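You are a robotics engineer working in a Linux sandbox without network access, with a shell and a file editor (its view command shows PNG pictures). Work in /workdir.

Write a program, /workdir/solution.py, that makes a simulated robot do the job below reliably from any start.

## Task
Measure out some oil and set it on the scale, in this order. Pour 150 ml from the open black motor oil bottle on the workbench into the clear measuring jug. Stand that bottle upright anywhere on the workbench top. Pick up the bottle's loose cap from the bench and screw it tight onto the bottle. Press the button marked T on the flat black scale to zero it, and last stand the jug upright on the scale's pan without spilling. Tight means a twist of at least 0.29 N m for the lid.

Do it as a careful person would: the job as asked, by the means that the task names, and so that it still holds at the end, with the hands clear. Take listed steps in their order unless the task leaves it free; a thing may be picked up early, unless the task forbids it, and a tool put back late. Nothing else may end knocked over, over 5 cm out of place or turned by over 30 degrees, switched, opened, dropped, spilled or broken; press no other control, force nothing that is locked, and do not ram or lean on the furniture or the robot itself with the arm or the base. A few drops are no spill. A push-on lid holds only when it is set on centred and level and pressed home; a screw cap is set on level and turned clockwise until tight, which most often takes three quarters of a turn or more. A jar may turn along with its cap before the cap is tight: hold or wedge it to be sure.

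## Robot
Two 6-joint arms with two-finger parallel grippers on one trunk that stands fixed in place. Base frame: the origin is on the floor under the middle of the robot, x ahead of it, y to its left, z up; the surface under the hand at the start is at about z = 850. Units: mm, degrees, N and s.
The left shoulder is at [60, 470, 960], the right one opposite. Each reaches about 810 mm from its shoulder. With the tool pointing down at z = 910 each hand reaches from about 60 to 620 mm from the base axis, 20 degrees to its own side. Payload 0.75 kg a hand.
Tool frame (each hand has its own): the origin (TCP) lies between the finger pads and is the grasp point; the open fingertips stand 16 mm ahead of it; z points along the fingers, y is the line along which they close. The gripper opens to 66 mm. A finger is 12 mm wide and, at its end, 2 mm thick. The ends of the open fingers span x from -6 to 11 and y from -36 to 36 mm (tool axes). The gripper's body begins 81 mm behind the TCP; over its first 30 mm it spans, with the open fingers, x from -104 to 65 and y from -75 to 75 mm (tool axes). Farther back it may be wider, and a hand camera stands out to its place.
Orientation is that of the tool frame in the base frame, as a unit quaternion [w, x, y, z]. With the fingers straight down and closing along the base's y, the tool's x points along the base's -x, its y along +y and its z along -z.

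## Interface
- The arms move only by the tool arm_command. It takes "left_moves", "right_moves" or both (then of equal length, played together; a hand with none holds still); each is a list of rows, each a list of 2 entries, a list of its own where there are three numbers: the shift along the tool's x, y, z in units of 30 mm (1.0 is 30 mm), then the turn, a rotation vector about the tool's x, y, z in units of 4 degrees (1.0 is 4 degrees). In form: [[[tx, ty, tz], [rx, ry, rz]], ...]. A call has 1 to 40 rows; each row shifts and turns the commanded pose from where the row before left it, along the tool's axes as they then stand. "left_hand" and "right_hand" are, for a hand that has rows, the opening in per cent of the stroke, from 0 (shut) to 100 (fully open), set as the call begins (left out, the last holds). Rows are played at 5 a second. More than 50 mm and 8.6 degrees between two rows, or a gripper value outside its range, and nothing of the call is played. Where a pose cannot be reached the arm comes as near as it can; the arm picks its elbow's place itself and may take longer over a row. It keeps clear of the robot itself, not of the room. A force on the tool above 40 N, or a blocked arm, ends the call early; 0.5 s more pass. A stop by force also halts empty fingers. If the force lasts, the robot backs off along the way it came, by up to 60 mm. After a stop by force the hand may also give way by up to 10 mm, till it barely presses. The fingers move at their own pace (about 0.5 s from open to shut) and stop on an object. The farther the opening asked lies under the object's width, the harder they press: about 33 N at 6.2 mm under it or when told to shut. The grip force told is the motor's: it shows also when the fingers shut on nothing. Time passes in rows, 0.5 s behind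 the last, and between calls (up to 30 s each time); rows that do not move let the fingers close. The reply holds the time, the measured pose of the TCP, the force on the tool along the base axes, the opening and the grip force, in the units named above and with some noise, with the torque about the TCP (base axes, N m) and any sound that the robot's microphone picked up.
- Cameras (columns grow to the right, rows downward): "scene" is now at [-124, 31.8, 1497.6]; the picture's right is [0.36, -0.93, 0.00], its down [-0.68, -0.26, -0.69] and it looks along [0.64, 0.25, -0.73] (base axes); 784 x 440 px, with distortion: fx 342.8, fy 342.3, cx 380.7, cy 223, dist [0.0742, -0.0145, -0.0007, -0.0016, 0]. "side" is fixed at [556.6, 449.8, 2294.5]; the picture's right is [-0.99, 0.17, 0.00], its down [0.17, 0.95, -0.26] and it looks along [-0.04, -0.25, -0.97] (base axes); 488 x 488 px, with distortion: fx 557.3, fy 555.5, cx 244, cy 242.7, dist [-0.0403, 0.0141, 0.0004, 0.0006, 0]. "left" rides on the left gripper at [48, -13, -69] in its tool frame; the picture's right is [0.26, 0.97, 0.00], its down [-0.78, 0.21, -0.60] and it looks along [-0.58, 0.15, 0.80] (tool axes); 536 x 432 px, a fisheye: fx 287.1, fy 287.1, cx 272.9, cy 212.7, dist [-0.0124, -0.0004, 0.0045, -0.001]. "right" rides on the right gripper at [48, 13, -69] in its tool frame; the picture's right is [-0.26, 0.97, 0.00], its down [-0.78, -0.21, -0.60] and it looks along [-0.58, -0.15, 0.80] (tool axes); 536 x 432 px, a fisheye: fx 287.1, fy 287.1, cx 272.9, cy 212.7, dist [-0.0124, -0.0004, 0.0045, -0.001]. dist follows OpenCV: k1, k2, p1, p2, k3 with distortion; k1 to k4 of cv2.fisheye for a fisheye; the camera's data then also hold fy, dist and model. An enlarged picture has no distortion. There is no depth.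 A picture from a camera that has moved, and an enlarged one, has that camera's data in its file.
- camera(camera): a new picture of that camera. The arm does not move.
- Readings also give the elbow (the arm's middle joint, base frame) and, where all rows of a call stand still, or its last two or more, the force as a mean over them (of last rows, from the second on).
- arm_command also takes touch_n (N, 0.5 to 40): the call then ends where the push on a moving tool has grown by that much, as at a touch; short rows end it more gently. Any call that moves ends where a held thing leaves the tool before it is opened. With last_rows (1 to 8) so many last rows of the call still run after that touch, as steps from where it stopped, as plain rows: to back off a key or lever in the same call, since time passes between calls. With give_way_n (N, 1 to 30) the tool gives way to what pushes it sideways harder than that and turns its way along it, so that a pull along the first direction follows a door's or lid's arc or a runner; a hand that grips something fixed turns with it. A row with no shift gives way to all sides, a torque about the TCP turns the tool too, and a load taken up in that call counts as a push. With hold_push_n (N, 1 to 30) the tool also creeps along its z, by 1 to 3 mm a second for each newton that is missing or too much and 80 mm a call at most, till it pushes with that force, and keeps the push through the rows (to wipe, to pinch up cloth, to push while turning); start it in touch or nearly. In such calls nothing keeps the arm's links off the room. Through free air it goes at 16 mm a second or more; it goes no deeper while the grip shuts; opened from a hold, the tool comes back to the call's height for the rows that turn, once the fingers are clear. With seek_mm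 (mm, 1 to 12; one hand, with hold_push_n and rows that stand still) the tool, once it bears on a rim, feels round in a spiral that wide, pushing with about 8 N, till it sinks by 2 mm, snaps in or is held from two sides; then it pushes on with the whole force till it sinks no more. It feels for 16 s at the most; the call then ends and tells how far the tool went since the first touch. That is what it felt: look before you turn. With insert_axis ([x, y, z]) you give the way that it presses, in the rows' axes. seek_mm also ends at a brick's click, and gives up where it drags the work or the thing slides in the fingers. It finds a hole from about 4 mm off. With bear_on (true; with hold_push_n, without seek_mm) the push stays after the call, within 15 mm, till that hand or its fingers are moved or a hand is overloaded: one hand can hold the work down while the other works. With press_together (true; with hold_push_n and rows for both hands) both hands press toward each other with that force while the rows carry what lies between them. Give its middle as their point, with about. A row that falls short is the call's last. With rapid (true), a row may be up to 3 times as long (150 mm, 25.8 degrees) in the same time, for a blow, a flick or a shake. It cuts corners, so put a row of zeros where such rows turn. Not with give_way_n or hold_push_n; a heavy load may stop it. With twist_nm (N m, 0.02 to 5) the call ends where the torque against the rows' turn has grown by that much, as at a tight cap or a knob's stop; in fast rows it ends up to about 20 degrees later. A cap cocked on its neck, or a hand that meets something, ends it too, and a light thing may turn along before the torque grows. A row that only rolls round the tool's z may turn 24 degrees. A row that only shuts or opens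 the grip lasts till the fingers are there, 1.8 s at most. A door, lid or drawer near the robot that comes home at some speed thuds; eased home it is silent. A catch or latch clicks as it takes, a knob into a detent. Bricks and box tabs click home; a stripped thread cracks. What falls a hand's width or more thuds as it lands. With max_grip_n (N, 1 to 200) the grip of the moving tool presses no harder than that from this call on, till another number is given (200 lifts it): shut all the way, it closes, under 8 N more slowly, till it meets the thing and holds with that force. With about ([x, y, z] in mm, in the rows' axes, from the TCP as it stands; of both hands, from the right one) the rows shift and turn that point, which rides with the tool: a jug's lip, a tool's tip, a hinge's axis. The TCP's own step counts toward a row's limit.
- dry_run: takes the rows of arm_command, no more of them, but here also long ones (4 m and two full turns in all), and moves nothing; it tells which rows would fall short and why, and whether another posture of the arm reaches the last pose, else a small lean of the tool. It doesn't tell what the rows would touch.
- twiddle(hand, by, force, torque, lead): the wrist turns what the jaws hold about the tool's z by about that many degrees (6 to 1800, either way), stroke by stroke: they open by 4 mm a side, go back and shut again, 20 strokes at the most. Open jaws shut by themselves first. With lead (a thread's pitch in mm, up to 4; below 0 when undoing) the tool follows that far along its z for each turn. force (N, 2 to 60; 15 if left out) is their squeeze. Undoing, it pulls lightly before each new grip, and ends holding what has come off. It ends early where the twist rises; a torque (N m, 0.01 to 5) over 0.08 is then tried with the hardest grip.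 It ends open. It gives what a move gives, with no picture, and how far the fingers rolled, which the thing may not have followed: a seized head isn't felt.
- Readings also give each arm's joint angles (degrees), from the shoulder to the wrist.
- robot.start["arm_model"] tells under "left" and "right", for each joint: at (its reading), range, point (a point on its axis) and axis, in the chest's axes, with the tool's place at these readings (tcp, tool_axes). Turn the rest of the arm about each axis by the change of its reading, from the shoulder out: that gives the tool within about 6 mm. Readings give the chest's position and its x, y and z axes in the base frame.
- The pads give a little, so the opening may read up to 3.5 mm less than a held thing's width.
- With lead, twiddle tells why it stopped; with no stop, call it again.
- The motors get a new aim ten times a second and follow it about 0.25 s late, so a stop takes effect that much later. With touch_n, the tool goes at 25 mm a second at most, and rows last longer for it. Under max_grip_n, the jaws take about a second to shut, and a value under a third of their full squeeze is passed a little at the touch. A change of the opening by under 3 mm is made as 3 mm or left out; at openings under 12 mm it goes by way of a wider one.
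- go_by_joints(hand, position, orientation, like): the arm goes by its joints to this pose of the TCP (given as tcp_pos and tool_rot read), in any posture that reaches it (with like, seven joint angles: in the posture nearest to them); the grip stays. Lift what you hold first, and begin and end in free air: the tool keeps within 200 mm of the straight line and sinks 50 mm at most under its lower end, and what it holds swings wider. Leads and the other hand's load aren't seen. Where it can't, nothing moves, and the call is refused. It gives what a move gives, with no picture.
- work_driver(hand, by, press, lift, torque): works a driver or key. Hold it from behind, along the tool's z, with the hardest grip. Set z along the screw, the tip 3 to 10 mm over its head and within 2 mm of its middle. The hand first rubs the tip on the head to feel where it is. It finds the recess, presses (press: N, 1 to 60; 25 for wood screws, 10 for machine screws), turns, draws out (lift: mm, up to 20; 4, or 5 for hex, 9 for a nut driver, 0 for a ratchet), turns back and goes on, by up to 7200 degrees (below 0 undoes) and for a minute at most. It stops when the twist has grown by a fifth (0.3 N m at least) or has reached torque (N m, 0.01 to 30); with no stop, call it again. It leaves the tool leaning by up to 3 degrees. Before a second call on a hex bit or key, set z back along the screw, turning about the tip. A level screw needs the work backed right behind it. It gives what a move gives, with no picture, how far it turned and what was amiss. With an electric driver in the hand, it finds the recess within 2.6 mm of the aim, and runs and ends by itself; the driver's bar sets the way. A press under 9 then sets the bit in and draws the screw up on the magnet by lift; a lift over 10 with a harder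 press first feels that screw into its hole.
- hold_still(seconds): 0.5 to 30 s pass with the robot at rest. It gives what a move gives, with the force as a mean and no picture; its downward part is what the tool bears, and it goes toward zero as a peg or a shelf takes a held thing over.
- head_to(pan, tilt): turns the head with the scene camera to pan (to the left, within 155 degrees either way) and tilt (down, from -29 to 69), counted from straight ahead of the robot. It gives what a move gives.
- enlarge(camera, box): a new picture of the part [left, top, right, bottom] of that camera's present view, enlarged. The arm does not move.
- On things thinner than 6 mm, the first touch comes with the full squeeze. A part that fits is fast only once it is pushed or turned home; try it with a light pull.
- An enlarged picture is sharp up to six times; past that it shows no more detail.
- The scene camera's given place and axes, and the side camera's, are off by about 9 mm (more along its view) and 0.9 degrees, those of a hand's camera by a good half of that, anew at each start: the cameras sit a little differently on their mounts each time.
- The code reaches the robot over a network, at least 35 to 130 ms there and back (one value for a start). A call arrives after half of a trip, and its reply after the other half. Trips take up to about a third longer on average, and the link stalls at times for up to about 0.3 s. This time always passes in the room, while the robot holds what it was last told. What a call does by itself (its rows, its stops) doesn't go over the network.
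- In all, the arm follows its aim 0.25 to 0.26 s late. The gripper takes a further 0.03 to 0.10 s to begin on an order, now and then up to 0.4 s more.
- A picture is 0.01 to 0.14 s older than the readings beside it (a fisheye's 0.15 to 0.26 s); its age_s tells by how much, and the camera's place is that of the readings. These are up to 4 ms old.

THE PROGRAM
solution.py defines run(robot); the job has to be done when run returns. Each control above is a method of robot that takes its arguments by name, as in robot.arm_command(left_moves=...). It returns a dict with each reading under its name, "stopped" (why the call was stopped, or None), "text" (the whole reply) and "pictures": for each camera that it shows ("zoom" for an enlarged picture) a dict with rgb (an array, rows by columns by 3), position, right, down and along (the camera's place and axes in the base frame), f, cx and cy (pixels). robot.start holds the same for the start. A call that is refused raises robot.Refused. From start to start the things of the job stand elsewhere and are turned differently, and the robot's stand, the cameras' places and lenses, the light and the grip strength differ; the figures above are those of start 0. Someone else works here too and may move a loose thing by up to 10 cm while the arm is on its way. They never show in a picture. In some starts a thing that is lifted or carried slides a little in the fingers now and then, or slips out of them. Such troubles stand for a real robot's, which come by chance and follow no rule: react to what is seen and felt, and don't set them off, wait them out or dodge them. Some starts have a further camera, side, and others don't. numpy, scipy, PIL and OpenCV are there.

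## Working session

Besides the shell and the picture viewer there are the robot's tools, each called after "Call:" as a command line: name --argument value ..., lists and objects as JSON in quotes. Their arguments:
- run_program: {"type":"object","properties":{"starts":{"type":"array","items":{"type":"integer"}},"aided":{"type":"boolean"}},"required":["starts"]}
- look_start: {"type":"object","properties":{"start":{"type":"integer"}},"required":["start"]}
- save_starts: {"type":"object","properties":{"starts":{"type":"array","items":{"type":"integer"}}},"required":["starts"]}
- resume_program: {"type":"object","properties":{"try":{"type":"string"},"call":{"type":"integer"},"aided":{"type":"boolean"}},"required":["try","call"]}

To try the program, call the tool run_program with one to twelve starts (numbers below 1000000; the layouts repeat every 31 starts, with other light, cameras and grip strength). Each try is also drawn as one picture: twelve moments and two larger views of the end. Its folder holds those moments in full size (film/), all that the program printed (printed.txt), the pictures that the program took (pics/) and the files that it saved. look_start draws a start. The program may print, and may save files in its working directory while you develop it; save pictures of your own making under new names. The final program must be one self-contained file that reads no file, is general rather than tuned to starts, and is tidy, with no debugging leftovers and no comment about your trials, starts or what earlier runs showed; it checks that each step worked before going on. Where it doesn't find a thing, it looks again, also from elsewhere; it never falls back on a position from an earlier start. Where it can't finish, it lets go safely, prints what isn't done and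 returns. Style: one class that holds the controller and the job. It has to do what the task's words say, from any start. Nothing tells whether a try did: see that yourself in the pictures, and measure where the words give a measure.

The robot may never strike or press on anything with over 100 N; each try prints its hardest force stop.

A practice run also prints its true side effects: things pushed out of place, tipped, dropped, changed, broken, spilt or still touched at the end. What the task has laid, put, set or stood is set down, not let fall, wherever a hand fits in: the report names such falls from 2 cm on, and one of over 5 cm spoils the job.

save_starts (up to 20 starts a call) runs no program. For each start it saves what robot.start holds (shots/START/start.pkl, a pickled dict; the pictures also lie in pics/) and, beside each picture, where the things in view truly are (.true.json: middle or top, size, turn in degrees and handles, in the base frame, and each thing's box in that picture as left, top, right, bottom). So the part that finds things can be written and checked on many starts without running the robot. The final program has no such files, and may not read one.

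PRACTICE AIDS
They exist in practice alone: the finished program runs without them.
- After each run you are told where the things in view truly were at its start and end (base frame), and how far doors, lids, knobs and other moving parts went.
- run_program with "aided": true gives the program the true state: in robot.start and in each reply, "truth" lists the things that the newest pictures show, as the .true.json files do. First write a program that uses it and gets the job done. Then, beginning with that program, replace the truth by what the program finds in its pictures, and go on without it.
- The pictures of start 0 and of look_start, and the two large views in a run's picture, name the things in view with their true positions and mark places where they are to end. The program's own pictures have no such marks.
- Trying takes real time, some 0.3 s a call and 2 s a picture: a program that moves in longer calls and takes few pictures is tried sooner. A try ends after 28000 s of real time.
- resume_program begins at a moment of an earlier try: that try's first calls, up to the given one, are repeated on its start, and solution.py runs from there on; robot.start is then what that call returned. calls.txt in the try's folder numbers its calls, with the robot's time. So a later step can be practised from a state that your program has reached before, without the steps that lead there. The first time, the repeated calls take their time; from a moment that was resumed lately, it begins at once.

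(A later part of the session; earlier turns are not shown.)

```bash
cd /workdir && cat src/70_pour.py src/75_cap.py
```

```text
    # ------------------------------------------------------------ pouring

    def take_bottle(self):
        """Come down over the bottle with level fingers, grip its flat sides and lift it."""
        bottle = self.things["bottle"]
        self.grip("left", 66, 1)
        self.swing("left", (bottle[0] + UP * 295, tool_axes(heading_of(bottle), 10)))
        grasp = compose(self.look_down_at("bottle", "left"), SIDE_GRASP)
        self.swing("left", raised(grasp, 185))
        self.go("left", raised(grasp, 140), speed=60.0)
        if self.look_again("bottle") is None:
            raise RuntimeError("the bottle is no longer where it was")
        self.descend("left", grasp, (110, 90, 70, 50, 25, 0))
        self.shut_on("bottle", "left", FLAT_SIDES)
        self.held["left"] = "bottle", relative(self.pose("left"), self.things["bottle"])
        self.go("left", raised(self.pose("left"), 35), speed=40.0, within=5.0)
        self.check_held("left")

    def tip_bottle(self, way, *tilts):
        self.go("left", *[self.holding_at("left", pour_pose(way, tilt)) for tilt in tilts],
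                speed=60.0, spin=12.0, within=4.0)

    def roll_bottle(self, angle):
        """Tip the bottle on or back by the wrist's last joint alone."""
        if self.roll("left", angle, 6.5):
            raise RuntimeError("the bottle met something over the jug")

    def read_jug(self):
        """The ml of oil in the jug, from a new picture."""
        jug, thing = self.things["jug"], THINGS["jug"]
        cam = self.zoom_on("jug", jug, 6)
        pose, share = fit_outline(cam, thing, jug, [3, 3, 0, 0, 0, 0], (3, 1.2))
        if share < 0.6 * thing["enough"] or gap(pose, jug)[0] > 4:
            raise RuntimeError("the jug is no longer under the bottle")
        tints = jug_tints(cam, jug[0])
        self.empty_jug = self.empty_jug or tints
        return oil_volume(tints, self.empty_jug)

    def let_flow(self, way, volume):
        """Tip on in steps that keep the flow gentle, till the jug is about to have enough."""
        begun, rate, aimed = volume, 0.0, 0.0
        while volume + 1.2 * rate < OIL_ML:
            tilt, then = tilt_of(self.held_pose("left")), self.state["time_s"]
            if tilt > 118:
                raise RuntimeError("the bottle holds too little oil")
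            wanted = np.clip((OIL_ML - volume) / 6, 3.0, 13.0)
            step = 0.4 * (np.sqrt(wanted) - np.sqrt(rate)) + 0.02 * rate
            if volume < begun + 3 and wanted > 6:
                self.move("left", self.holding_at("left", pour_pose(way, tilt + 1.5 * step)))
                aimed = tilt
            elif tilt > aimed + 12:
                self.move("left", self.holding_at("left", pour_pose(way, tilt + step)))
                aimed = tilt
            else:
                self.roll_bottle(step)
            before, volume = volume, self.read_jug()
            rate = max(0.3 * rate + 0.7 * (volume - before) / (self.state["time_s"] - then), 0.0)

    def measure_out(self, way):
        """Pour, read the jug at rest, and top it up if it is short."""
        volume = self.read_jug()
        self.tip_bottle(way, 64)
        back = 0.0
        while volume < OIL_ML - 7:
            self.roll_bottle(back)
            try:
                self.let_flow(way, volume)
            finally:
                self.roll_bottle(-12.0 * ("left" in self.held))
            self.call("hold_still", seconds=3.0)
            volume, back = self.read_jug(), 11.0
        return volume

    def pour_oil(self):
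        if self.poured:
            return
        for name in THINGS:
            self.find(name)
        self.put_bottle_at(self.place_for_pouring(self.pour_ways()))
        self.take_bottle()
        self.refresh("jug")
        way = self.choose_way(self.pour_ways(), self.joints("left"))[1]
        if way is None:
            raise RuntimeError("the bottle cannot be brought over the jug")
        start, here = self.holding_at("left", pour_pose(way, 0)), self.pose("left")
        self.go("left", (at_height(here[0], start[0][2]), here[1]), start, speed=70.0, spin=20.0,
                within=5.0)
        self.check_held("left")
        self.tip_bottle(way, 30, 55)
        try:
            self.check_held("left")
            print(f"Poured about {self.measure_out(way):.0f} ml.")
            self.poured = True
        finally:
            if "left" in self.held:
                self.tip_bottle(way, 55, 30, 0)

    def stand_bottle(self):
        if "left" in self.held:
            self.put_back("left")
        self.rise("left")
        self.park("left")
        self.find("bottle")

    # ------------------------------------------------------------ capping

    def cap_on_neck(self):
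        """The cap's height over the bottle's foot, if the head sees it on the neck, else None."""
        guess = raised(standing(self.things["bottle"][0]), CAP_TIGHT_Z + 1)
        cam, thing = self.zoom_on("cap", guess), THINGS["cap"]
        fits = [fit_outline(cam, thing, raised(guess, z), [1, 1, 8, 0, 0, 0]) for z in (0, 8, 16)]
        pose, share = max(fits, key=lambda fit: fit[1])
        return pose[0][2] - BENCH_Z if share > 0.8 * thing["enough"] else None

    def ready_cap(self):
        """Move the jug, the bottle or the cap till the cap can be gripped from straight above."""
        for name in THINGS:
            self.find(name)
        with self.supposing(bottle=self.place_clear_of("cap") or self.things["bottle"]):
            blocked = self.cap_choice() is None
        if blocked and gap(self.things["jug"], self.things["cap"])[0] < 200:
            self.put_jug_beside_scale(1)
        if self.cap_choice() is None or self.rate_place(self.things["bottle"]) < 0.4:
            self.put_bottle_at(self.place_clear_of("cap"))
        if self.cap_choice() is None:
            self.shift("cap", self.choose_grasp("cap", self.cap_options()))
        choice = self.cap_choice()
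        if choice is None:
            raise RuntimeError("the cap cannot be gripped from above")
        return choice[1]

    def over_neck(self, height):
        """The tool at this height over the bottle, with its wrist wound up for a long turn."""
        place = self.things["bottle"][0]
        heading = bearing(place - self.arms["left"]["shoulder"])
        return place + UP * height, tool_axes(heading, 0, -160)

    def centre_on(self, part, height, cam):
        """Take the bottle's place from where a hand's camera sees its mouth or its cap."""
        place, axes = self.things["bottle"]
        guesses = [standing(place + off, 0, BENCH_Z + height)
                   for off in (0, *4 * level(np.arange(0, 360, 60)))]
        pose, share = max((fit_outline(cam, part, guess, [5, 5, 2, 0, 0, 0], (4, 2, 1.2, 1.0))
                           for guess in guesses), key=lambda fit: fit[1])
        if share < 0.8 * part["enough"]:
            raise RuntimeError("the bottle is no longer where it was")
        self.things["bottle"] = at_height(pose[0], BENCH_Z), axes

    def seat_cap(self):
        """Set the held cap level and centred on the neck, feeling for the neck if it is met."""
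        def tool_at(height):
            place, axes = self.over_neck(height)
            return place - axes @ self.held["left"][1][0], axes

        def cap_height():
            return self.held_pose("left")[0][2] - BENCH_Z

        self.rise("left")
        self.come_down("left", compose(self.over_neck(270), standing([-21, 0], 0, 0)), ["bottle"])
        cam = self.hand_view("left", self.hand_picture("left"))
        cap, share = fit_outline(cam, THINGS["cap"], self.held_pose("left"), [3, 3, 3, 2, 2, 0])
        if share < 0.7 * THINGS["cap"]["enough"]:
            raise RuntimeError("the cap is not seen in the hand")
        self.held["left"] = "cap", relative(self.pose("left"), cap)
        self.centre_on(MOUTH, 0, cam)
        self.go("left", tool_at(MOUTH_Z + 14), speed=30.0, within=2.0)
        for off in (0, *1.5 * level(np.array([0, 180, 90, 270]))):
            over = tool_at(MOUTH_Z + 5)
            self.go("left", (over[0] + off, over[1]), speed=30.0, within=1.5)
            self.move("left", raised((over[0] + off, over[1]), -12), speed=15.0)
            if cap_height() < MOUTH_Z - 3.5:
                self.move("left", tool_at(CAP_TIGHT_Z + 2), speed=15.0, push=3.0)
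                return
        raise RuntimeError("the cap did not go over the neck")

    def start_cap(self):
        """Pick up the cap and turn it half a turn onto the neck, so that its thread bears."""
        self.find("bottle")
        if self.cap_on_neck() is None:
            self.take("cap", "left", self.ready_cap())
            self.seat_cap()
            room = self.wrist_room()
            if self.roll("left", 180, 5.0, twist_nm=0.15, hold_push_n=10):
                self.roll("left", self.wrist_room() - room, 5.0)
                raise RuntimeError("the cap sat askew on the neck")
            del self.held["left"]
            self.clear_hand("left")
            self.find("bottle")
            if self.cap_on_neck() is None:
                raise RuntimeError("the cap is not seen on the neck")
        self.things.pop("cap", None)

    def ready_bottle(self):
        """Stand the bottle where both hands get at it, with the jug out of the way."""
        for name in list(self.things):
            self.find(name)
        place = self.place_for_tightening()
        for side in (1, -1):
            if place is None:
                self.put_jug_beside_scale(side)
                place = self.place_for_tightening()
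        self.put_bottle_at(place)

    def hold_bottle(self):
        """Hold the standing bottle by its flat sides, so that it cannot turn with the cap."""
        self.grip("right", 66, 1)
        self.come_down("right", raised(compose(self.things["bottle"], HOLD_GRASP), 135), ["bottle"])
        grasp = compose(self.look_down_at("bottle", "right"), HOLD_GRASP)
        self.go("right", raised(grasp, 115), speed=40.0, within=1.5)
        self.descend("right", grasp, (90, 68, 45, 22, 0))
        self.shut_on("bottle", "right", FLAT_SIDES)
        self.relax("right")

    def grip_cap_on_neck(self):
        self.grip("left", 66, 1)
        self.come_down("left", self.over_neck(270), ["bottle"])
        self.centre_on(THINGS["cap"], CAP_TIGHT_Z, self.hand_view("left", self.hand_picture("left")))
        self.descend("left", self.over_neck(CAP_TIGHT_Z + 16), (30, 15, 0))
        self.shut_on("cap", "left")
        self.relax("left")

    def wrist_room(self):
        """How many degrees the left wrist can still turn the cap on."""
        return self.joints("left")[5] - self.arms["left"]["range"][5, 0] - 4

    def turn_cap(self):
        """Turn the cap on as far as the wrist goes, slowly once it bears; tells if it is tight."""
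        while self.wrist_room() > 10:
            self.roll("left", self.wrist_room() - 3, 5.0, twist_nm=0.15)
            twists = []
            while self.wrist_room() > 2.5 and (len(twists) < 3 or twists[-1] > 0.1):
                self.call("hold_still", seconds=1.0)
                twists.append(self.state["left_moment"][2])
                if twists[-1] > TWIST_NM or (len(twists) > 7 and min(twists[-5:]) > TWIST_NM - 0.1):
                    return True
                self.roll("left", 2.5, 2.5)
        return False

    def tighten_cap(self):
        """Hold the bottle and turn its cap tight, with a new grip if the wrist is at its end."""
        self.start_cap()
        self.ready_bottle()
        self.hold_bottle()
        self.grip_cap_on_neck()
        room = self.wrist_room()
        tight = self.turn_cap()
        if not tight:
            self.let_go("left")
            self.roll("left", self.wrist_room() - room, 20.0)
            self.shut_on("cap", "left")
            tight = self.turn_cap()
        for hand in HANDS:
            self.clear_hand(hand)
        self.find("bottle")
        if not tight or (self.cap_on_neck() or np.inf) > CAP_TIGHT_Z + 3.5:
            raise RuntimeError("the cap is not tight on the neck")
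```

```bash
cd /workdir && cat src/55_world.py src/57_plan.py
```

```text
    # ------------------------------------------------------------ the things on the bench

    def survey_bench(self):
        """Find the front and back of the blue strip, the clutter behind it and the vice."""
        cam = self.look()
        grid = level_grid((100, 850), (-450, 900), BENCH_Z, 3.0)
        image, seen = drape([cam], grid)
        blue = blueness(blur(image, 1.0))
        share = ((blue > 0.4 * np.percentile(blue[seen], 90)) & seen).mean(1)
        sums = np.r_[0, np.cumsum(share)]
        rows = np.arange(10, len(share) - 100)
        filled = (sums[rows + 100] - sums[rows]) / 100
        sudden = (sums[rows + 10] - 2 * sums[rows] + sums[rows - 10]) / 10
        back = float(grid[rows[np.argmax(filled + 0.3 * sudden)], 0, 0])
        self.strip = (back - 265, back)
        self.fixtures = [(standing([back, 0]), (15, 900, 2000, 0, 75, 0)),
                         (standing([back, 0]), (150, 900, 2000, 0, 450, 0))]
        red = (redness(image)[..., 0] > 0.2) & seen & (grid[..., 0] < back)
        red = cv2.morphologyEx(red.astype(np.uint8), cv2.MORPH_OPEN, disc(3))
        count, labels, stats, _ = cv2.connectedComponentsWithStats(red)
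        for label in range(1, count):
            if stats[label, cv2.CC_STAT_AREA] > 1000:
                spots = grid[labels == label]
                edge = spots[:, 1].min()
                far = spots[spots[:, 1] < edge + 25, 0].max()
                self.fixtures += [(standing([far, edge + 200]), (-170, 5, 200, 0, 22, 0)),
                                  (standing([far, edge + 200]), (-330, 5, 175, 0, 95, 0))]

    def zoom_on(self, name, pose, margin=10):
        """An enlarged picture of a thing, with the points of the arms and the bottle before it."""
        cam = self.enlarge(placed(pose, thing_points(name)), margin)
        parts = [self.swept(hand, [self.joints(hand) + self.errors[hand][:6]],
                            hand_points(self.state[hand + "_opening"])) for hand in HANDS]
        bottle = self.bottle_pose()
        if name != "bottle" and bottle is not None and np.ptp(
                [bottle[0][:2], pose[0][:2]], axis=0).max() > 20:
            parts.append(placed(bottle, thing_points("bottle")))
        blockers = np.concatenate(parts)
        return dict(cam, blockers=blockers[in_view(cam, project(cam, blockers), -20)])

    def bottle_pose(self):
        for hand, (name, _) in self.held.items():
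            if name == "bottle":
                return self.held_pose(hand)
        return self.things.get("bottle")

    def find_with_head(self, name):
        x_range = (self.strip[0] - 10, self.strip[1] + 40)
        guesses = search(self.look(), THINGS[name], x_range, (-600, 700), 5.0, 4)
        return [locate(name, self.zoom_on(name, guess), guess) for guess in guesses]

    def find_with_hand(self, name, hand, outward):
        self.swing(hand, self.polar_pose(hand, outward, 400, BENCH_Z + 290))
        cam = self.hand_view(hand, self.hand_picture(hand))
        self.park(hand)
        x_range, y = (self.strip[0] - 10, self.strip[1] + 40), cam["p"][1]
        guesses = search(cam, THINGS[name], x_range, (y - 250, y + 250), 4.0, 4)
        return [locate(name, cam, guess) for guess in guesses]

    def look_again(self, name):
        """Refit a thing from the head; None if it is not seen where it was."""
        known = self.things[name]
        pose, fit = refit(name, self.zoom_on(name, known), known)
        return pose if fit >= 0.9 and gap(pose, known)[0] < 9 else None

    def find(self, name):
        """Find a thing: where it last was, else from the head, and failing that from the hands."""
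        pose = self.look_again(name) if name in self.things else None
        looks = [lambda: self.find_with_head(name)] * 2
        looks += [lambda h=hand, o=outward: self.find_with_hand(name, h, o)
                  for hand in HANDS if hand not in self.held for outward in (-50, -20, 10)]
        while pose is None:
            if not looks:
                raise RuntimeError(f"the {name} was not found")
            best, fit = max(looks.pop(0)(), key=lambda entry: entry[1], default=(None, 0.0))
            pose = best if fit >= 1 else None
        self.things[name] = pose
        return pose

    def refresh(self, *names):
        """Bring the places of standing things up to date, as far as the head can see them."""
        for name in names:
            pose = self.look_again(name)
            if pose is None:
                pose, fit = max(self.find_with_head(name), key=lambda entry: entry[1])
                if fit < 1:
                    continue
            self.things[name] = pose

    def look_down_at(self, name, hand):
        """Make sure of a thing that a hand is over, and refit it from that hand if it can."""
        from_head = self.look_again(name)
        known = from_head or self.things[name]
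        pose, fit = refit(name, self.hand_view(hand, self.hand_picture(hand)), known)
        if fit < (0.8 if from_head else 1.15) or gap(pose, known)[0] > 7:
            pose = from_head
        if pose is None:
            raise RuntimeError(f"the {name} is no longer where it was")
        self.things[name] = pose
        return pose

    def room(self, points, ignore=()):
        """The least distance from these points to the bench, its fixtures and the things."""
        blocks = self.fixtures + [(pose, solid) for name, pose in self.things.items()
                                  if name not in ignore for solid in SOLIDS[name]]
        gaps = [solid_distance(pose, solid, points).min() for pose, solid in blocks]
        return min(gaps + ([] if "bench" in ignore else [points[:, 2].min() - BENCH_Z]))

    # ------------------------------------------------------------ thinking moves through

    @contextlib.contextmanager
    def supposing(self, **places):
        """Think for a while as if things stood in other places."""
        present, self.things = self.things, {**self.things, **places}
        try:
            yield
        finally:
            self.things = present

    def follow(self, hand, poses, joints):
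        """The joint angles along straight moves through poses, or None where they break off."""
        arm, path = self.arms[hand], [joints]
        here = arm_chain(arm, joints)[2:]
        for pose in poses:
            distance, angle = gap(here, pose)
            count = int(max(distance / 25, angle / 8)) + 1
            for i in range(1, count + 1):
                joints = arm_joints(arm, blend(here, pose, i / count), path[-1])
                if joints is None or np.abs(joints - path[-1]).max() > 45:
                    return None
                path.append(joints)
            here = pose

    def ease(self, hand, path):
        """How well joint angles keep from their ends and from a straight wrist; 1 is enough."""
        if path is None:
            return -9.0
        low, high = self.arms[hand]["range"].T
        return float(min((path - low).min() / 10, (high - path).min() / 10,
                         (np.abs(path[:, 4]).min() - 8) / 10, (160 - path[:, 2].max()) / 10,
                         (path[:, 2].min() - 15) / 15))

    def swept(self, hand, path, tool_points):
        """Points of the forearm and of what rides on the tool, along joint angles."""
        parts = []
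        for joints in path:
            elbow, wrist, *tool = arm_chain(self.arms[hand], joints)
            side = unit(np.cross(wrist - elbow, UP))
            under = unit(np.cross(wrist - elbow, side))
            parts += [placed(tool, tool_points)]
            parts += [np.linspace(elbow, wrist, 16) + 38 * v for v in (side, -side, under, -under)]
        return np.concatenate(parts)

    def rate(self, hand, path, tool_points, ignore=()):
        """Rate a path by its joints and its distance from things; 1 is enough."""
        ease = self.ease(hand, path)
        if ease < 0.5:
            return ease
        return min(ease, self.room(self.swept(hand, path, tool_points), ignore) / 15)

    def rate_sight(self, path):
        """Rate how well the pouring arm keeps out of the head's view of the oil; 1 is enough."""
        eye = self.overview["p"]
        oil = meet_level(eye, self.things["jug"][0] + 15 * UP - eye, BENCH_Z)
        hidden = meet_level(eye, self.swept("left", path, HAND_WITH_BOTTLE) - eye, BENCH_Z)
        return (np.linalg.norm(hidden - oil, axis=1).min() - 55) / 15

    def pour_ways(self):
        """The ways to tip the bottle over the jug, rated and with the best first."""
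        rated = []
        for lift in (0, 55, 125):
            for heading in (-40, -25, -55, -10, -70):
                way = self.things["jug"][0], heading, lift
                poses = [compose(pour_pose(way, tilt), SIDE_GRASP) for tilt in (0, 30, 55, 80, 110)]
                joints = arm_joints(self.arms["left"], poses[0])
                if joints is not None and joints[4] < 0:
                    path = self.follow("left", poses, joints)
                    rating = self.rate("left", path, HAND_WITH_BOTTLE, ["bottle"])
                    if rating > 0:
                        rated.append((min(rating, self.rate_sight(path[len(path) // 2:])), way))
        return sorted(rated, key=lambda entry: -min(entry[0], 1.0))

    def choose_way(self, ways, joints):
        """The best of the ways for a bottle that is held at these joint angles, with its rating."""
        best = -9.0, None
        for rating, way in ways:
            if min(rating, 1.0) > max(best[0], 0.3):
                start = compose(pour_pose(way, 0), SIDE_GRASP)
                place, axes = arm_chain(self.arms["left"], joints)[2:]
                path = self.follow("left", [(at_height(place, start[0][2]), axes), start], joints)
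                rating = min(rating, self.rate("left", path, HAND_WITH_BOTTLE, ["bottle"]))
                if rating > best[0] and path is not None and path[-1, 4] < 0:
                    best = rating, way
        return best

    def rate_side_grasp(self, bottle, ways):
        """Rate taking a bottle that stands like this from the side and pouring from it."""
        grasp = compose(bottle, SIDE_GRASP)
        joints = arm_joints(self.arms["left"], raised(grasp, 170))
        if joints is None or abs(joints[3]) > 50 or joints[4] > 0:
            return -9.0
        down = self.follow("left", [grasp, raised(grasp, 40)], joints)
        rating = self.rate("left", down, OPEN_HAND, ["bottle"])
        return rating if rating < 0.5 else min(rating, self.choose_way(ways, down[-1])[0])

    def rate_place(self, bottle):
        """Rate a place for the bottle by the room that it leaves and by the reach to its mouth."""
        points = placed(bottle, thing_points("bottle"))
        reach = np.linalg.norm((bottle[0] - self.arms["left"]["shoulder"])[:2])
        rating = min(self.room(points, ["bottle", "bench"]) / 25, (490 - reach) / 20,
                     (points[:, 0].min() - self.strip[0]) / 10)
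        if "cap" not in self.things:
            return rating
        return min(rating, np.linalg.norm((points - self.things["cap"][0])[:, :2], axis=1).min() / 70)

    def rate_hold(self, bottle):
        """Rate a place for capping, where the right hand has to hold the bottle from the side."""
        rating = self.rate_place(bottle)
        grasp = compose(bottle, HOLD_GRASP)
        joints = arm_joints(self.arms["right"], raised(grasp, 135))
        if joints is None or rating < 0.5:
            return min(rating, 0.0)
        path = self.follow("right", [grasp], joints)
        return min(rating, self.rate("right", path, OPEN_HAND, ["bottle"]))

    def bottle_places(self):
        """Poses of the bottle that point at the left shoulder, rated and with the best first."""
        shoulder = self.arms["left"]["shoulder"]
        poses = [standing(shoulder + level(angle) * reach, angle + askew)
                 for askew in (0, -12, 12) for reach in (440, 420, 460, 400)
                 for angle in range(-70, 25, 3)]
        return sorted([(min(self.rate_place(pose), 1.5), pose) for pose in poses],
                      key=lambda entry: -round(entry[0], 1))

    def place_for_pouring(self, ways):
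        """A pose from which the bottle can be poured and in which its cap can be set on."""
        for pose in either_way(self.things["bottle"]):
            if min(self.rate_place(pose), self.rate_side_grasp(pose, ways)) >= 0.8:
                return pose
        best = 0.4, None
        for rating, pose in self.bottle_places():
            if min(rating, 0.95) > best[0]:
                best = max(best, (min(rating, self.rate_side_grasp(pose, ways)), pose),
                           key=lambda entry: entry[0])
        return best[1]

    def place_clear_of(self, name):
        """A pose of the bottle in which its cap can be set on, well away from another thing."""
        poses = [pose for pose in [self.things["bottle"]] if self.rate_place(pose) >= 0.4]
        poses += [pose for rating, pose in self.bottle_places() if rating >= 0.7]
        return max(poses, key=lambda pose: min(gap(pose, self.things[name])[0], 220), default=None)

    def place_for_tightening(self):
        """A pose of the bottle that both hands reach and that leaves the jug its way to the pan."""
        left, right = (self.arms[hand]["shoulder"] for hand in HANDS)
        spots = [left + level(angle) * reach for reach in (440, 455, 468, 415, 390, 365)
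                 for angle in range(-66, -24, 2)]
        poses = [standing(spot, bearing(spot - right) + askew)
                 for askew in (0, 15, -15, 30, -30, 45) for spot in spots]
        rated = [(self.rate_hold(pose) + 0.7, pose) for pose in either_way(self.things["bottle"])]
        rated += [(min(self.rate_hold(pose), 1.3), pose) for pose in poses]
        for rating, pose in sorted(rated, key=lambda entry: -round(entry[0], 1))[:6]:
            with self.supposing(bottle=pose):
                if self.rate_hold(pose) >= 0.65 and self.jug_choice([self.pan()]) is not None:
                    return pose
        return None

    def pan(self):
        return placed(self.things["scale"], PAN)

    def radial(self, hand, pose):
        """The heading from a shoulder to a standing thing, in that thing's axes."""
        return bearing(pose[0] - self.arms[hand]["shoulder"]) - heading_of(pose)

    def way_down(self, hand, pose, ignore=(), tool_points=OPEN_HAND):
        """The best way down to a pose from above all things: rating, top pose and end joints."""
        arm, best = self.arms[hand], (-9.0, None, None)
        inward = unit(at_height(arm["shoulder"] - pose[0], 0))
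        for back in (0, 40, 80, 120, 170):
            top = at_height(pose[0] + back * inward, max(SAFE_Z, pose[0][2])), pose[1]
            joints = arm_joints(arm, top)
            path = None if joints is None else self.follow(hand, [pose], joints)
            rating = self.rate(hand, path, tool_points, ignore)
            if rating > best[0] + 0.1:
                best = rating, top, path[-1]
            if rating >= 1.2:
                break
        return best

    def rate_grasp(self, name, hand, grasp, stops):
        """Rate coming down on a thing, taking it through these poses and leaving it at the last."""
        poses = [compose(pose, grasp) for pose in
                 (raised(stops[0], HOVER), *stops, raised(stops[-1], HOVER))]
        joints = arm_joints(self.arms[hand], poses[0])
        path = None if joints is None else self.follow(hand, poses[1:], joints)
        rating = self.rate(hand, path, OPEN_HAND, [name, "bench", "scale"])
        if rating < 0.6:
            return rating
        return min(rating, (path[:, 2].min() - 15) / 25, self.way_down(hand, poses[0], [name])[0])

    def choose_grasp(self, name, options):
        """The first good one, or else the best, of options made of a hand, a grasp and a goal."""
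        @functools.cache
        def route(x, y, z, heading):
            goal = standing([x, y], heading, z)
            return [goal] if name == "cap" else [start, *self.carry_path(name, goal), goal]

        start, best = self.things[name], (0.6, None)
        for hand, grasp, goal in options:
            rating = self.rate_grasp(name, hand, grasp, [start])
            if goal is not None and rating > best[0]:
                stops = route(*goal[0], heading_of(goal))
                rating = min(rating, self.rate_grasp(name, hand, grasp, stops))
            best = max(best, (rating, (hand, grasp, goal)), key=lambda entry: entry[0])
            if best[0] >= 1.2:
                break
        return best[1]

    def carry_path(self, name, goal):
        """Poses that take a standing thing to a goal as low as the things between them allow."""
        start, best = self.things[name], (-np.inf, None)
        across = np.cross(UP, unit(goal[0] - start[0] + 1e-6))
        for lift, aside in itertools.product((18, 42, 80, 125, 170), (0, 50, -50, 100, -100)):
            middle = blend(start, goal, 0.5)
            top = max(start[0][2], goal[0][2]) + lift
            poses = [(at_height(place, top), axes) for place, axes in
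                     (start, (middle[0] + aside * across, middle[1]), goal)]
            stops = [blend(a, b, share) for a, b in zip(poses, poses[1:])
                     for share in np.linspace(0, 1, 8)]
            rooms = [self.room(placed(pose, thing_points(name)), [name, "bench"]) for pose in stops]
            spare = min(rooms) - min(18.0, rooms[0] - 2, rooms[-1] - 2)
            best = max(best, (spare, poses), key=lambda entry: entry[0])
            if spare >= 0:
                break
        return best[1]

    def free_spots(self, name, radius):
        """Places on the blue strip with this much room round them, the nearest to a thing first."""
        spots = level_grid((self.strip[0] + 35, self.strip[1] - 40), (-560, 650), BENCH_Z, 30.0)
        spots = [spot for spot in spots.reshape(-1, 3)
                 if self.room(spot + UP * np.c_[[15, 80, 140]], [name, "bench"]) > radius]
        return sorted(spots, key=lambda spot: np.linalg.norm(spot - self.things[name][0]))
```

```bash
cd /workdir && cat src/60_handling.py src/80_scale.py src/90_job.py src/45_oil.py
```

```text
    # ------------------------------------------------------------ taking and setting down

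    def come_down(self, hand, pose, ignore=()):
        """Swing over a pose, high above the things, and go down to it."""
        rating, top, _ = self.way_down(hand, pose, ignore)
        if rating < 0.3:
            raise RuntimeError(f"the {hand} hand has no free way down")
        self.swing(hand, top)
        self.go(hand, pose, within=3.0)

    def rise(self, hand):
        """Go straight up as far as the arm can, and on to a height above all things."""
        pose, joints = self.pose(hand), self.joints(hand)
        least = min(0.6, self.ease(hand, joints[None]) - 0.1)
        for clear in np.arange(SAFE_Z - pose[0][2], 10, -15):
            if self.ease(hand, self.follow(hand, [raised(pose, clear)], joints)) > least:
                self.move(hand, raised(pose, min(clear, 25)), speed=40.0)
                self.move(hand, raised(pose, clear), speed=80.0)
                break
        top = self.way_down(hand, self.pose(hand))[1]
        if top is not None and self.pose(hand)[0][2] < SAFE_Z - 15:
            self.move(hand, top)

    def descend(self, hand, goal, heights):
        """Come down on a pose in corrected stretches; the soft arm stays back where it is met."""
        for height in heights:
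            stop = raised(goal, height)
            self.move(hand, stop, speed=40.0)
            if (1.5 if height == 0 else 3.5) < gap(self.pose(hand), stop)[0] < 9:
                self.move(hand, stop, speed=40.0)
            if gap(self.pose(hand), stop)[0] > 6:
                raise RuntimeError(f"something is in the {hand} hand's way")

    def shut_on(self, name, hand, widths=None):
        """Shut the fingers on a thing, and check that they stop at its width."""
        least, most = widths or GRIPS[name][1]
        if not least < self.grip(hand, 0, 6) < most:
            raise RuntimeError(f"the fingers did not close on the {name} as they should")

    def take(self, name, hand, grasp):
        """Grip a standing thing from above, after a look at it from close by."""
        self.grip(hand, GRIPS[name][0], 1)
        self.come_down(hand, raised(compose(self.things[name], grasp), HOVER), [name])
        at = compose(self.look_down_at(name, hand), grasp)
        self.go(hand, raised(at, 35), speed=50.0, within=1.5)
        self.descend(hand, at, (23, 11, 0))
        self.shut_on(name, hand)
        self.held[hand] = name, relative(self.pose(hand), self.things[name])

    def held_pose(self, hand):
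        return compose(self.pose(hand), self.held[hand][1])

    def holding_at(self, hand, pose):
        """The tool's pose that gives the held thing this pose."""
        return compose(pose, inverse(self.held[hand][1]))

    def check_held(self, hand):
        """See from the head how the held thing has slid or swivelled between the pads."""
        (name, lie), tool = self.held[hand], self.pose(hand)
        cam = self.zoom_on(name, self.held_pose(hand))
        edges = THINGS[name]["edges"] @ lie[1].T
        edges[:, 0] += lie[0]
        guesses = [raised(tool, -drop) for drop in (0, 7, 14)]
        guesses += [nudged(tool, np.array([0, 0, 0, 0, angle, 0])) for angle in (-7, 7)]
        fits = [fit_outline(cam, dict(THINGS[name], edges=edges), guess, [4, 1.5, 4, 1.5, 3, 1.5])
                for guess in guesses]
        pose, share = max(fits, key=lambda fit: fit[1] + 0.04 * (fit is fits[0]))
        if share < 0.7 * THINGS[name]["enough"]:
            raise RuntimeError(f"the {name} is not seen in the hand")
        self.held[hand] = name, relative(tool, compose(pose, lie))

    def set_down(self, hand, goal):
        """Lower the held thing, which hangs just over its goal, till it stands, and let go."""
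        name = self.held[hand][0]
        for _ in range(3):
            if name != "cap":
                self.check_held(hand)
            self.go(hand, self.holding_at(hand, raised(goal, 8)), speed=25.0)
            for depth in (4, 8, 12):
                self.move(hand, self.holding_at(hand, raised(goal, -depth)), speed=12.0)
                height = self.held_pose(hand)[0][2] - goal[0][2]
                if height > 3.5 - depth:
                    break
            if height < 6:
                break
        else:
            raise RuntimeError(f"the {name} could not be set down")
        self.things[name] = standing(self.held_pose(hand)[0], heading_of(goal), goal[0][2])
        self.let_go(hand)

    def let_go(self, hand):
        self.relax(hand)
        self.grip(hand, 30 if self.state[hand + "_opening"] < 10 else 66)
        self.held.pop(hand, None)

    def carry(self, hand, goal):
        """Take the held thing upright to just over its goal: the cap over the top, others low."""
        name = self.held[hand][0]
        if name == "cap":
            self.rise(hand)
            self.come_down(hand, self.holding_at(hand, raised(goal, 20)), [name])
            return
        poses = self.carry_path(name, goal)
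        self.go(hand, self.holding_at(hand, poses[0]), speed=40.0, within=4.0)
        self.check_held(hand)
        self.go(hand, *[self.holding_at(hand, pose) for pose in poses], speed=70.0, spin=20.0,
                within=4.0)

    def put_back(self, hand):
        """Stand the held thing where it was taken from, or near there if that place is taken."""
        name = self.held[hand][0]
        self.refresh(*[other for other in self.things if other != name])
        home = self.things[name]
        if self.room(placed(home, thing_points(name)), [name, "bench"]) < 3:
            home = standing(next(iter(self.free_spots(name, 75)), home[0]), heading_of(home))
        if name == "cap":
            self.carry(hand, home)
        else:
            low = self.holding_at(hand, raised(home, 20))
            self.go(hand, raised(low, max(self.held_pose(hand)[0][2] - home[0][2] - 20, 0)), low,
                    speed=70.0, spin=20.0, within=4.0)
        self.set_down(hand, home)

    def shift(self, name, choice):
        """Take a standing thing to another place with the chosen hand and grasp."""
        if choice is None:
            raise RuntimeError(f"the {name} is out of reach")
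        hand, grasp, goal = choice
        self.take(name, hand, grasp)
        self.carry(hand, goal)
        self.set_down(hand, goal)
        self.rise(hand)
        self.park(hand)
        self.find(name)

    def bottle_options(self, goal):
        """Hands, grips on the neck and goals for standing the bottle either way round at a goal."""
        bottle = self.things["bottle"]
        goals = sorted(either_way(goal), key=lambda end: gap(bottle, end)[1])
        return [(hand, grasp, end) for hand in HANDS
                for grasp in neck_grasps(self.radial(hand, bottle)) for end in goals]

    def jug_choice(self, places):
        """A hand, a pinch and a goal for taking the jug to one of these places, or None."""
        jug, options = self.things["jug"], []
        for place, more, hand in itertools.product(places, (0, 40, -40), HANDS):
            swing = self.radial(hand, (place, jug[1])) - self.radial(hand, jug)
            goal = standing(place, heading_of(jug) + swing + more, place[2])
            if self.room(placed(goal, thing_points("jug")), ["jug", "bench", "scale"]) > 15:
                options += [(hand, grasp, goal) for grasp in rim_grasps(self.radial(hand, jug))]
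        return self.choose_grasp("jug", sorted(options, key=lambda entry: -round(tilt_of(entry[1]))))

    def cap_choice(self):
        """How the left hand can take the cap from straight above, or None."""
        grasps = cap_grasps(self.radial("left", self.things["cap"]))
        return self.choose_grasp("cap", itertools.product(["left"], grasps, [None]))

    def cap_options(self):
        """Hands, grips and goals that take the cap to where it can be had from straight above."""
        def handy(goal):
            with self.supposing(cap=goal):
                return self.cap_choice() is not None

        goals = filter(handy, map(standing, self.free_spots("cap", 60)))
        for goal in itertools.islice(goals, 12):
            for hand in HANDS:
                for grasp in cap_grasps(self.radial(hand, self.things["cap"]), (30, 45, 0)):
                    yield hand, grasp, goal

    def put_jug_at(self, places):
        """Shift the jug to one of these places, after moving the bottle if it hems the jug in."""
        choice = self.jug_choice(places)
        if choice is None and gap(self.things["bottle"], self.things["jug"])[0] < 200:
            self.put_bottle_at(self.place_clear_of("jug"))
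            choice = self.jug_choice(places)
        self.shift("jug", choice)

    def put_jug_beside_scale(self, side):
        """Stand the jug to the scale's left (1) or right (-1), at the back, unless it is there."""
        place = at_height([self.strip[1] - 90, self.things["scale"][0][1] + side * 170], BENCH_Z)
        if np.linalg.norm(self.things["jug"][0] - place) > 30:
            self.put_jug_at([place, place + [-18, side * 12, 0]])

    def put_bottle_at(self, place):
        """Shift the bottle to a place unless it is there, and count its ends as they are there."""
        if place is None:
            raise RuntimeError("there is no free place to work with the bottle")
        if gap(self.things["bottle"], place)[0] > 0:
            self.shift("bottle", self.choose_grasp("bottle", self.bottle_options(place)))
        self.things["bottle"] = min(either_way(self.things["bottle"]),
                                    key=lambda pose: gap(pose, place)[1])

    # ------------------------------------------------------------ the scale

    def zero_scale(self):
        """Press the T button with the tips of the shut fingers."""
        scale = self.find("scale")
        self.refresh("jug")
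        options = [(hand, (BUTTON - axes @ FINGERTIP, axes), None) for hand in HANDS[::-1]
                   for lean in (0, 20, 35) for aside in (0, -30, 30, -60, 60, -90, 90)
                   for axes in [tool_axes(self.radial(hand, scale) + aside, lean)]]
        choice = self.choose_grasp("scale", options)
        if choice is None:
            raise RuntimeError("the scale's button is out of reach")
        hand, press, _ = choice
        self.grip(hand, 0, 1)
        self.come_down(hand, raised(compose(scale, press), HOVER), ["scale"])
        press = compose(self.look_down_at("scale", hand), press)
        self.go(hand, raised(press, 25), speed=40.0, within=1.5)
        self.go(hand, raised(press, 9), speed=25.0, within=1.5)
        for depth in (5, 6, 7, 8):
            self.move(hand, raised(press, -depth), speed=12.0)
            if "click" in self.state["text"]:
                break
        else:
            raise RuntimeError("the scale's button did not click")
        self.rise(hand)
        self.park(hand)

    def jug_on_pan(self):
        guess = standing(self.pan(), 0, BENCH_Z + PAN_Z)
        pose, fit = locate("jug", self.zoom_on("jug", guess, 20), guess, 25.0)
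        return fit > 0.85 and gap(pose, guess)[0] < 22

    def weigh_jug(self):
        """Pinch the jug's wall and stand the jug in the middle of the pan."""
        self.find("scale")
        if not self.jug_on_pan():
            self.find("jug")
            if self.jug_choice([self.pan()]) is None:
                self.put_jug_beside_scale(1)
            self.put_jug_at([self.pan()])
            if not self.jug_on_pan():
                raise RuntimeError("the jug is not seen on the pan")

    # ------------------------------------------------------------ the job

    def prepare(self):
        self.calibrate()
        self.survey_bench()

    def clear_hand(self, hand):
        """Set down what a hand holds, and take the hand out of the work."""
        if hand in self.held:
            try:
                self.put_back(hand)
            except (RuntimeError, self.robot.Refused):
                if hand in self.held:
                    drop = self.held_pose(hand)[0][2] - BENCH_Z + 3
                    self.move(hand, raised(self.pose(hand), -drop), speed=25.0)
        self.let_go(hand)
        self.rise(hand)
        self.park(hand)

    def attempt(self, step, tries=5):
        """Do a step; after a mishap clear the hands, look again and begin the step anew."""
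        for _ in range(tries):
            try:
                step()
                return True
            except (RuntimeError, self.robot.Refused) as mishap:
                print(f"Mishap: {mishap}.")
            for hand in HANDS:
                try:
                    self.clear_hand(hand)
                except (RuntimeError, self.robot.Refused) as mishap:
                    print(f"Mishap: {mishap}.")
        return False

    def work(self):
        steps = [(self.prepare, "find the bench"), (self.pour_oil, "pour the oil"),
                 (self.stand_bottle, "stand the bottle"), (self.tighten_cap, "screw the cap on"),
                 (self.zero_scale, "zero the scale"), (self.weigh_jug, "stand the jug on the scale")]
        for number, (step, _) in enumerate(steps):
            if not self.attempt(step):
                print("Not done: " + ", ".join(words for _, words in steps[number:]) + ".")
                return
        print("The job is done.")


def run(robot):
    OilJob(robot).work()


# ---------------------------------------------------------------- the oil in the jug

JUG_FLOOR, JUG_BORE, JUG_FLARE = 4.5, 47.1, 0.0718


def yellowness(cam, points):
    colour = np.log(sample(cam["rgb"].astype(np.float32), project(cam, points)) + 8.0)
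    return (colour[..., 0] + colour[..., 1]) / 2 - colour[..., 2]


def jug_tints(cam, jug):
    """How yellow the jug's floor is, and its far wall at each tenth of a mm of height."""
    floor = jug + UP * JUG_FLOOR + (level(np.arange(0, 360, 6))
                                    * 42 * np.sqrt(np.linspace(0.02, 1, 20))[:, None, None])
    heights = np.arange(0, 60, 0.1)[:, None, None]
    wall = (jug + UP * heights + (JUG_BORE + JUG_FLARE * heights)
            * level(bearing(jug - cam["p"]) + np.arange(-50, 50)))
    return yellowness(cam, floor), yellowness(cam, wall)


def jug_volume(height):
    """The ml that the jug holds up to this height over its foot."""
    top, bottom = JUG_BORE + JUG_FLARE * height, JUG_BORE + JUG_FLARE * JUG_FLOOR
    return np.pi * (top ** 3 - bottom ** 3) / (3000 * JUG_FLARE)


def oil_volume(tints, empty):
    """The ml in the jug, by how far up its far wall it is yellower than when it was empty."""
    wet = np.mean(tints[0] - empty[0] > 0.12)
    if wet < 0.4:
        return 20.0 * wet
    profile = np.sort(tints[1] - empty[1], axis=1)[:, 20:80].mean(1)
    below, above = (np.convolve(profile, kernel, "valid") for kernel in
                    (np.r_[np.zeros(20), np.ones(20)], np.r_[np.ones(20), np.zeros(20)]))
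    return max(float(jug_volume(0.1 * (np.argmax(below - 1.3 * above) + 19.5))), 20.0 * wet)
```

```bash
cd /workdir && cat dev/b.sh dev/e18.py dev/harness.py dev/full.py dev/c.sh dev/s.sh dev/r.sh dev/sub.py; ls dev runs | head -150
```

```text
#!/bin/bash
# build a dev program: all of src without its run(), the harness and the named parts
cd /workdir; (cat src/*.py | python3 -c "import sys; s=sys.stdin.read(); print(s[:s.rindex('def run(robot)')])"; cat dev/harness.py dev/full.py "$@") > solution.py; python3 -m py_compile solution.py && echo built
def body(d):
    d.survey_bench(); d.attempt(d.tighten_cap,1)
def run(robot): harness(robot, body, '/workdir/runs/020_start106/stand_bottle.pkl')


import sys, pickle, time, traceback
np.set_printoptions(suppress=True, precision=1, linewidth=200)
class Dev(OilJob):
    def __init__(s, robot, saved=None):
        s.log=[]; s.truth={}; s.n=0; s.tag=''
        if saved is None: OilJob.__init__(s, robot)
        else:
            s.__dict__.update(saved); s.robot=robot; s.state.update(robot.start); s.log=[]; s.n=0; s.__dict__.setdefault('loads',{h:np.array([0,.7,.3,0,0,0]) for h in HANDS})
        s.see(robot.start)
    def see(s,r):
        for t in r.get('truth',[]) or []: s.truth[t['name']]=t
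    def call(s, name, **kw):
        r=OilJob.call(s,name,**kw); s.n+=1; s.see(r)
        if r.get('pictures'): s.log.append((s.n,s.tag,{k:v for k,v in s.state.items() if k not in('pictures','truth','arm_model')},r['pictures'],dict(s.truth),s.head_error.copy(),dict(s.errors)))
        known=('time_s','left_','right_','chest','head pan','taken')
        ex=[l for l in r['text'].split('\n') if l and not l.startswith(known+('stops so far',)) and 'joints allow' not in l and 'of its own' not in l]
        hs=[h for h in HANDS if h+'_moves' in kw or kw.get('hand')==h]
        for h in hs:
            p,R=s.pose(h); o={k:v for k,v in kw.items() if k not in('left_moves','right_moves','position','orientation','like','hand')}
            print(f"#{s.n} t={s.state['time_s']} {name} {h[0]} n={len(kw.get(h+'_moves',[]))} {o or ''} p={p} q={s.joints(h)} F={s.state[h+'_contact_force']} M={s.state[h+'_moment']} o={s.state[h+'_opening']} g={s.state[h+'_grasp_force']}")
        if ex or r.get('stopped'): print(f'#{s.n}   TEXT',ex,r.get('stopped'))
        return r
    def snapshot(s,name):
        pickle.dump({k:v for k,v in s.__dict__.items() if k not in('robot','log')},open(name+'.pkl','wb')); print('SNAP',name,'at call',s.n)
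    def true(s,name,key='centre'): return np.array(s.truth[name][key],float)
    def tell(s,*names):
        s.look()
        for n in names: print('TRUTH',{k:v for k,v in s.truth[n].items() if k not in('size',)})
def harness(robot, body, saved=None):
    out=sys.stdout; sys.stdout=open('out.txt','w')
    d=Dev(robot, saved and pickle.load(open(saved,'rb')))
    try: body(d)
    except Exception: traceback.print_exc(file=sys.stdout); print('EXCEPTION',file=out)
    finally:
        pickle.dump(d.log,open('log.pkl','wb')); sys.stdout.flush(); sys.stdout=out
NAMES=('motor oil bottle','lid','measuring jug')
def attempt(s,step,tries=3):
    print('=== STEP',step.__name__,'t',s.state['time_s'],'real',round(time.time()-T0)); s.tag=step.__name__
    ok=OilJob.attempt(s,step,tries)
    s.look(); print('=== END',step.__name__,ok,{n[:3]:(t.get('centre'),t.get('yaw'),t.get('tilt')) for n,t in s.truth.items() if n in NAMES or 'scale' in n})
    print('=== BELIEF',{n:(p[0].round(1).tolist(),round(heading_of(p))) for n,p in s.things.items()})
    if step.__name__=='weigh_jug' and 'scale' in s.things: s.tag='display'; s.enlarge(placed(s.things['scale'],np.array([[-86,0,18.]])))
    s.snapshot(step.__name__); sys.stdout.flush(); return ok
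Dev.attempt=attempt
def logged(name,fmt):
    f=getattr(OilJob,name)
    def g(s,*a,**k):
        r=f(s,*a,**k); print('   >',name,fmt(s,a,r)); return r
    setattr(Dev,name,g)
logged('read_jug',lambda s,a,r:f"t={s.state['time_s']} tilt={tilt_of(s.held_pose('left')):.2f} V={r:.1f}")
logged('find',lambda s,a,r:f"{a[0]} {r[0]} {heading_of(r):.1f}")
logged('look_down_at',lambda s,a,r:f"{a[0]} {r[0]} {heading_of(r):.1f}")
logged('check_held',lambda s,a,r:f"{s.held[a[0]][0]} at {s.held_pose(a[0])[0]} tilt {tilt_of(s.held_pose(a[0])):.1f} tcp-in-thing {inverse(s.held[a[0]][1])[0]}")
logged('cap_on_neck',lambda s,a,r:f"{r}")
logged('turn_cap',lambda s,a,r:f"{r}")
for nm in ('start_cap','ready_bottle','hold_bottle','put_jug_at','put_bottle_at'): logged(nm,lambda s,a,r:(s.look(),'DONE',{n[:3]:(t.get('centre'),t.get('yaw'),t.get('tilt')) for n,t in s.truth.items() if n in NAMES})[1:])
logged('choose_way',lambda s,a,r:'') if False else None
T0=time.time()
_refit=refit
def refit(name,cam,pose):
    r=_refit(name,cam,pose); print(f"   ~ refit {name} {'hand' if cam['fisheye'] else 'head'} fit={r[1]:.2f} moved={gap(r[0],pose)[0]:.1f},{gap(r[0],pose)[1]:.1f} at {r[0][0][:2]}"); return r
_fo=fit_outline
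def fit_outline(cam,thing,pose,spread,*a):
    r=_fo(cam,thing,pose,spread,*a)
    if cam['fisheye'] and list(spread[:3]) in([5,5,2],[3,3,3]): print(f"   ~ part {r[0][0]} {r[1]:.2f}")
    return r
#!/bin/bash
# compact view: only the marks, texts and mishaps of a run
grep -E "^(Mishap|Not done|The job|Poured|Traceback|[A-Za-z]*Error|   > |=== END|  File)|TEXT" /workdir/runs/$1/out.txt | grep -v -E "> find |changed by as much as" | sed -e "s/  */ /g; s/'//g; s/\.0\b//g" | cut -c1-${2:-190}
#!/bin/bash
# short summary of runs: steps, mishaps, texts
for r in /workdir/runs/$1*; do echo "##### $(basename $r)"; grep -E "^(Mishap|Not done|The job|Poured|Traceback|[A-Za-z]*Error)|TEXT" $r/out.txt | grep -v -E "TEXT \['stops so far[^']*'\] None|changed by as much as|heard: click" | cut -c1-${2:-150} | uniq; done
#!/bin/bash
# r.sh RUN FROM TO [width]: calls FROM..TO of a run
awk -v a=$2 -v b=$3 '/^#[0-9]+/{n=substr($1,2)+0} n>=a&&n<=b' /workdir/runs/$1/out.txt | grep -v -E "TEXT \['stops so far[^']*'\] None" | sed -e "s/arm_command //; s/go_by_joints/gbj/; s/the force on the tool changed by as much.*/TOUCH/; s/  */ /g; s/'//g" | cut -c1-${4:-170}
def sub(path, old, new):
    path='/workdir/src/'+path; s=open(path).read(); assert s.count(old)==1, (path, old, s.count(old)); open(path,'w').write(s.replace(old,new))
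def between(path, start, end, new):
    path='/workdir/src/'+path; s=open(path).read(); a=s.index(start); b=len(s) if end is None else s.index(end,a+1); open(path,'w').write(s[:a]+new+s[b:])
dev:
a1.py
a2.py
a3.py
a4.py
a5.py
a6.py
b.sh
base.py
c.sh
e1.py
e10.py
e11.py
e12.py
e13.py
e14.py
e15.py
e16.py
e17.py
e18.py
e2.py
e3.py
e4.py
e5.py
e6.py
e7.py
e8.py
e9.py
f1.py
f2.py
full.py
harness.py
lib.py
mk.sh
mont.py
o.sh
p1.py
p10.py
p11.py
p12.py
p13.py
p14.py
p15.py
p16.py
p2.py
p3.py
p4.py
p5.py
p6.py
p7.py
p8.py
p9.py
r.sh
reg.py
s.sh
sb.py
shape.py
sj.py
sub.py
summ.py
t_kin.py
t_search.py
v1.py
v10.py
v11.py
v12.py
v13.py
v14.py
v15.py
v16.py
v17.py
v18.py
v19.py
v2.py
v20.py
v21.py
v22.py
v3.py
v4.py
v5.py
v6.py
v7.py
v8.py
v9.py

runs:
003_start1
004_start17
005_start0
006_start2
006_start31
006_start5
007_start17
008_start1
008_start19
008_start4
009_start1
010_start4
011_start4
012_start4
013_start14
013_start17
013_start20
013_start22
013_start23
013_start25
013_start3
013_start7
014_start3
015_start3
016_start3
017_start3
018_start3
019_start3
020_start100
020_start101
020_start103
020_start106
020_start110
020_start114
021_start100
022_start100
023_start100
024_start106
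025_start106
026_start106
027_start106
028_start106
029_start106
```

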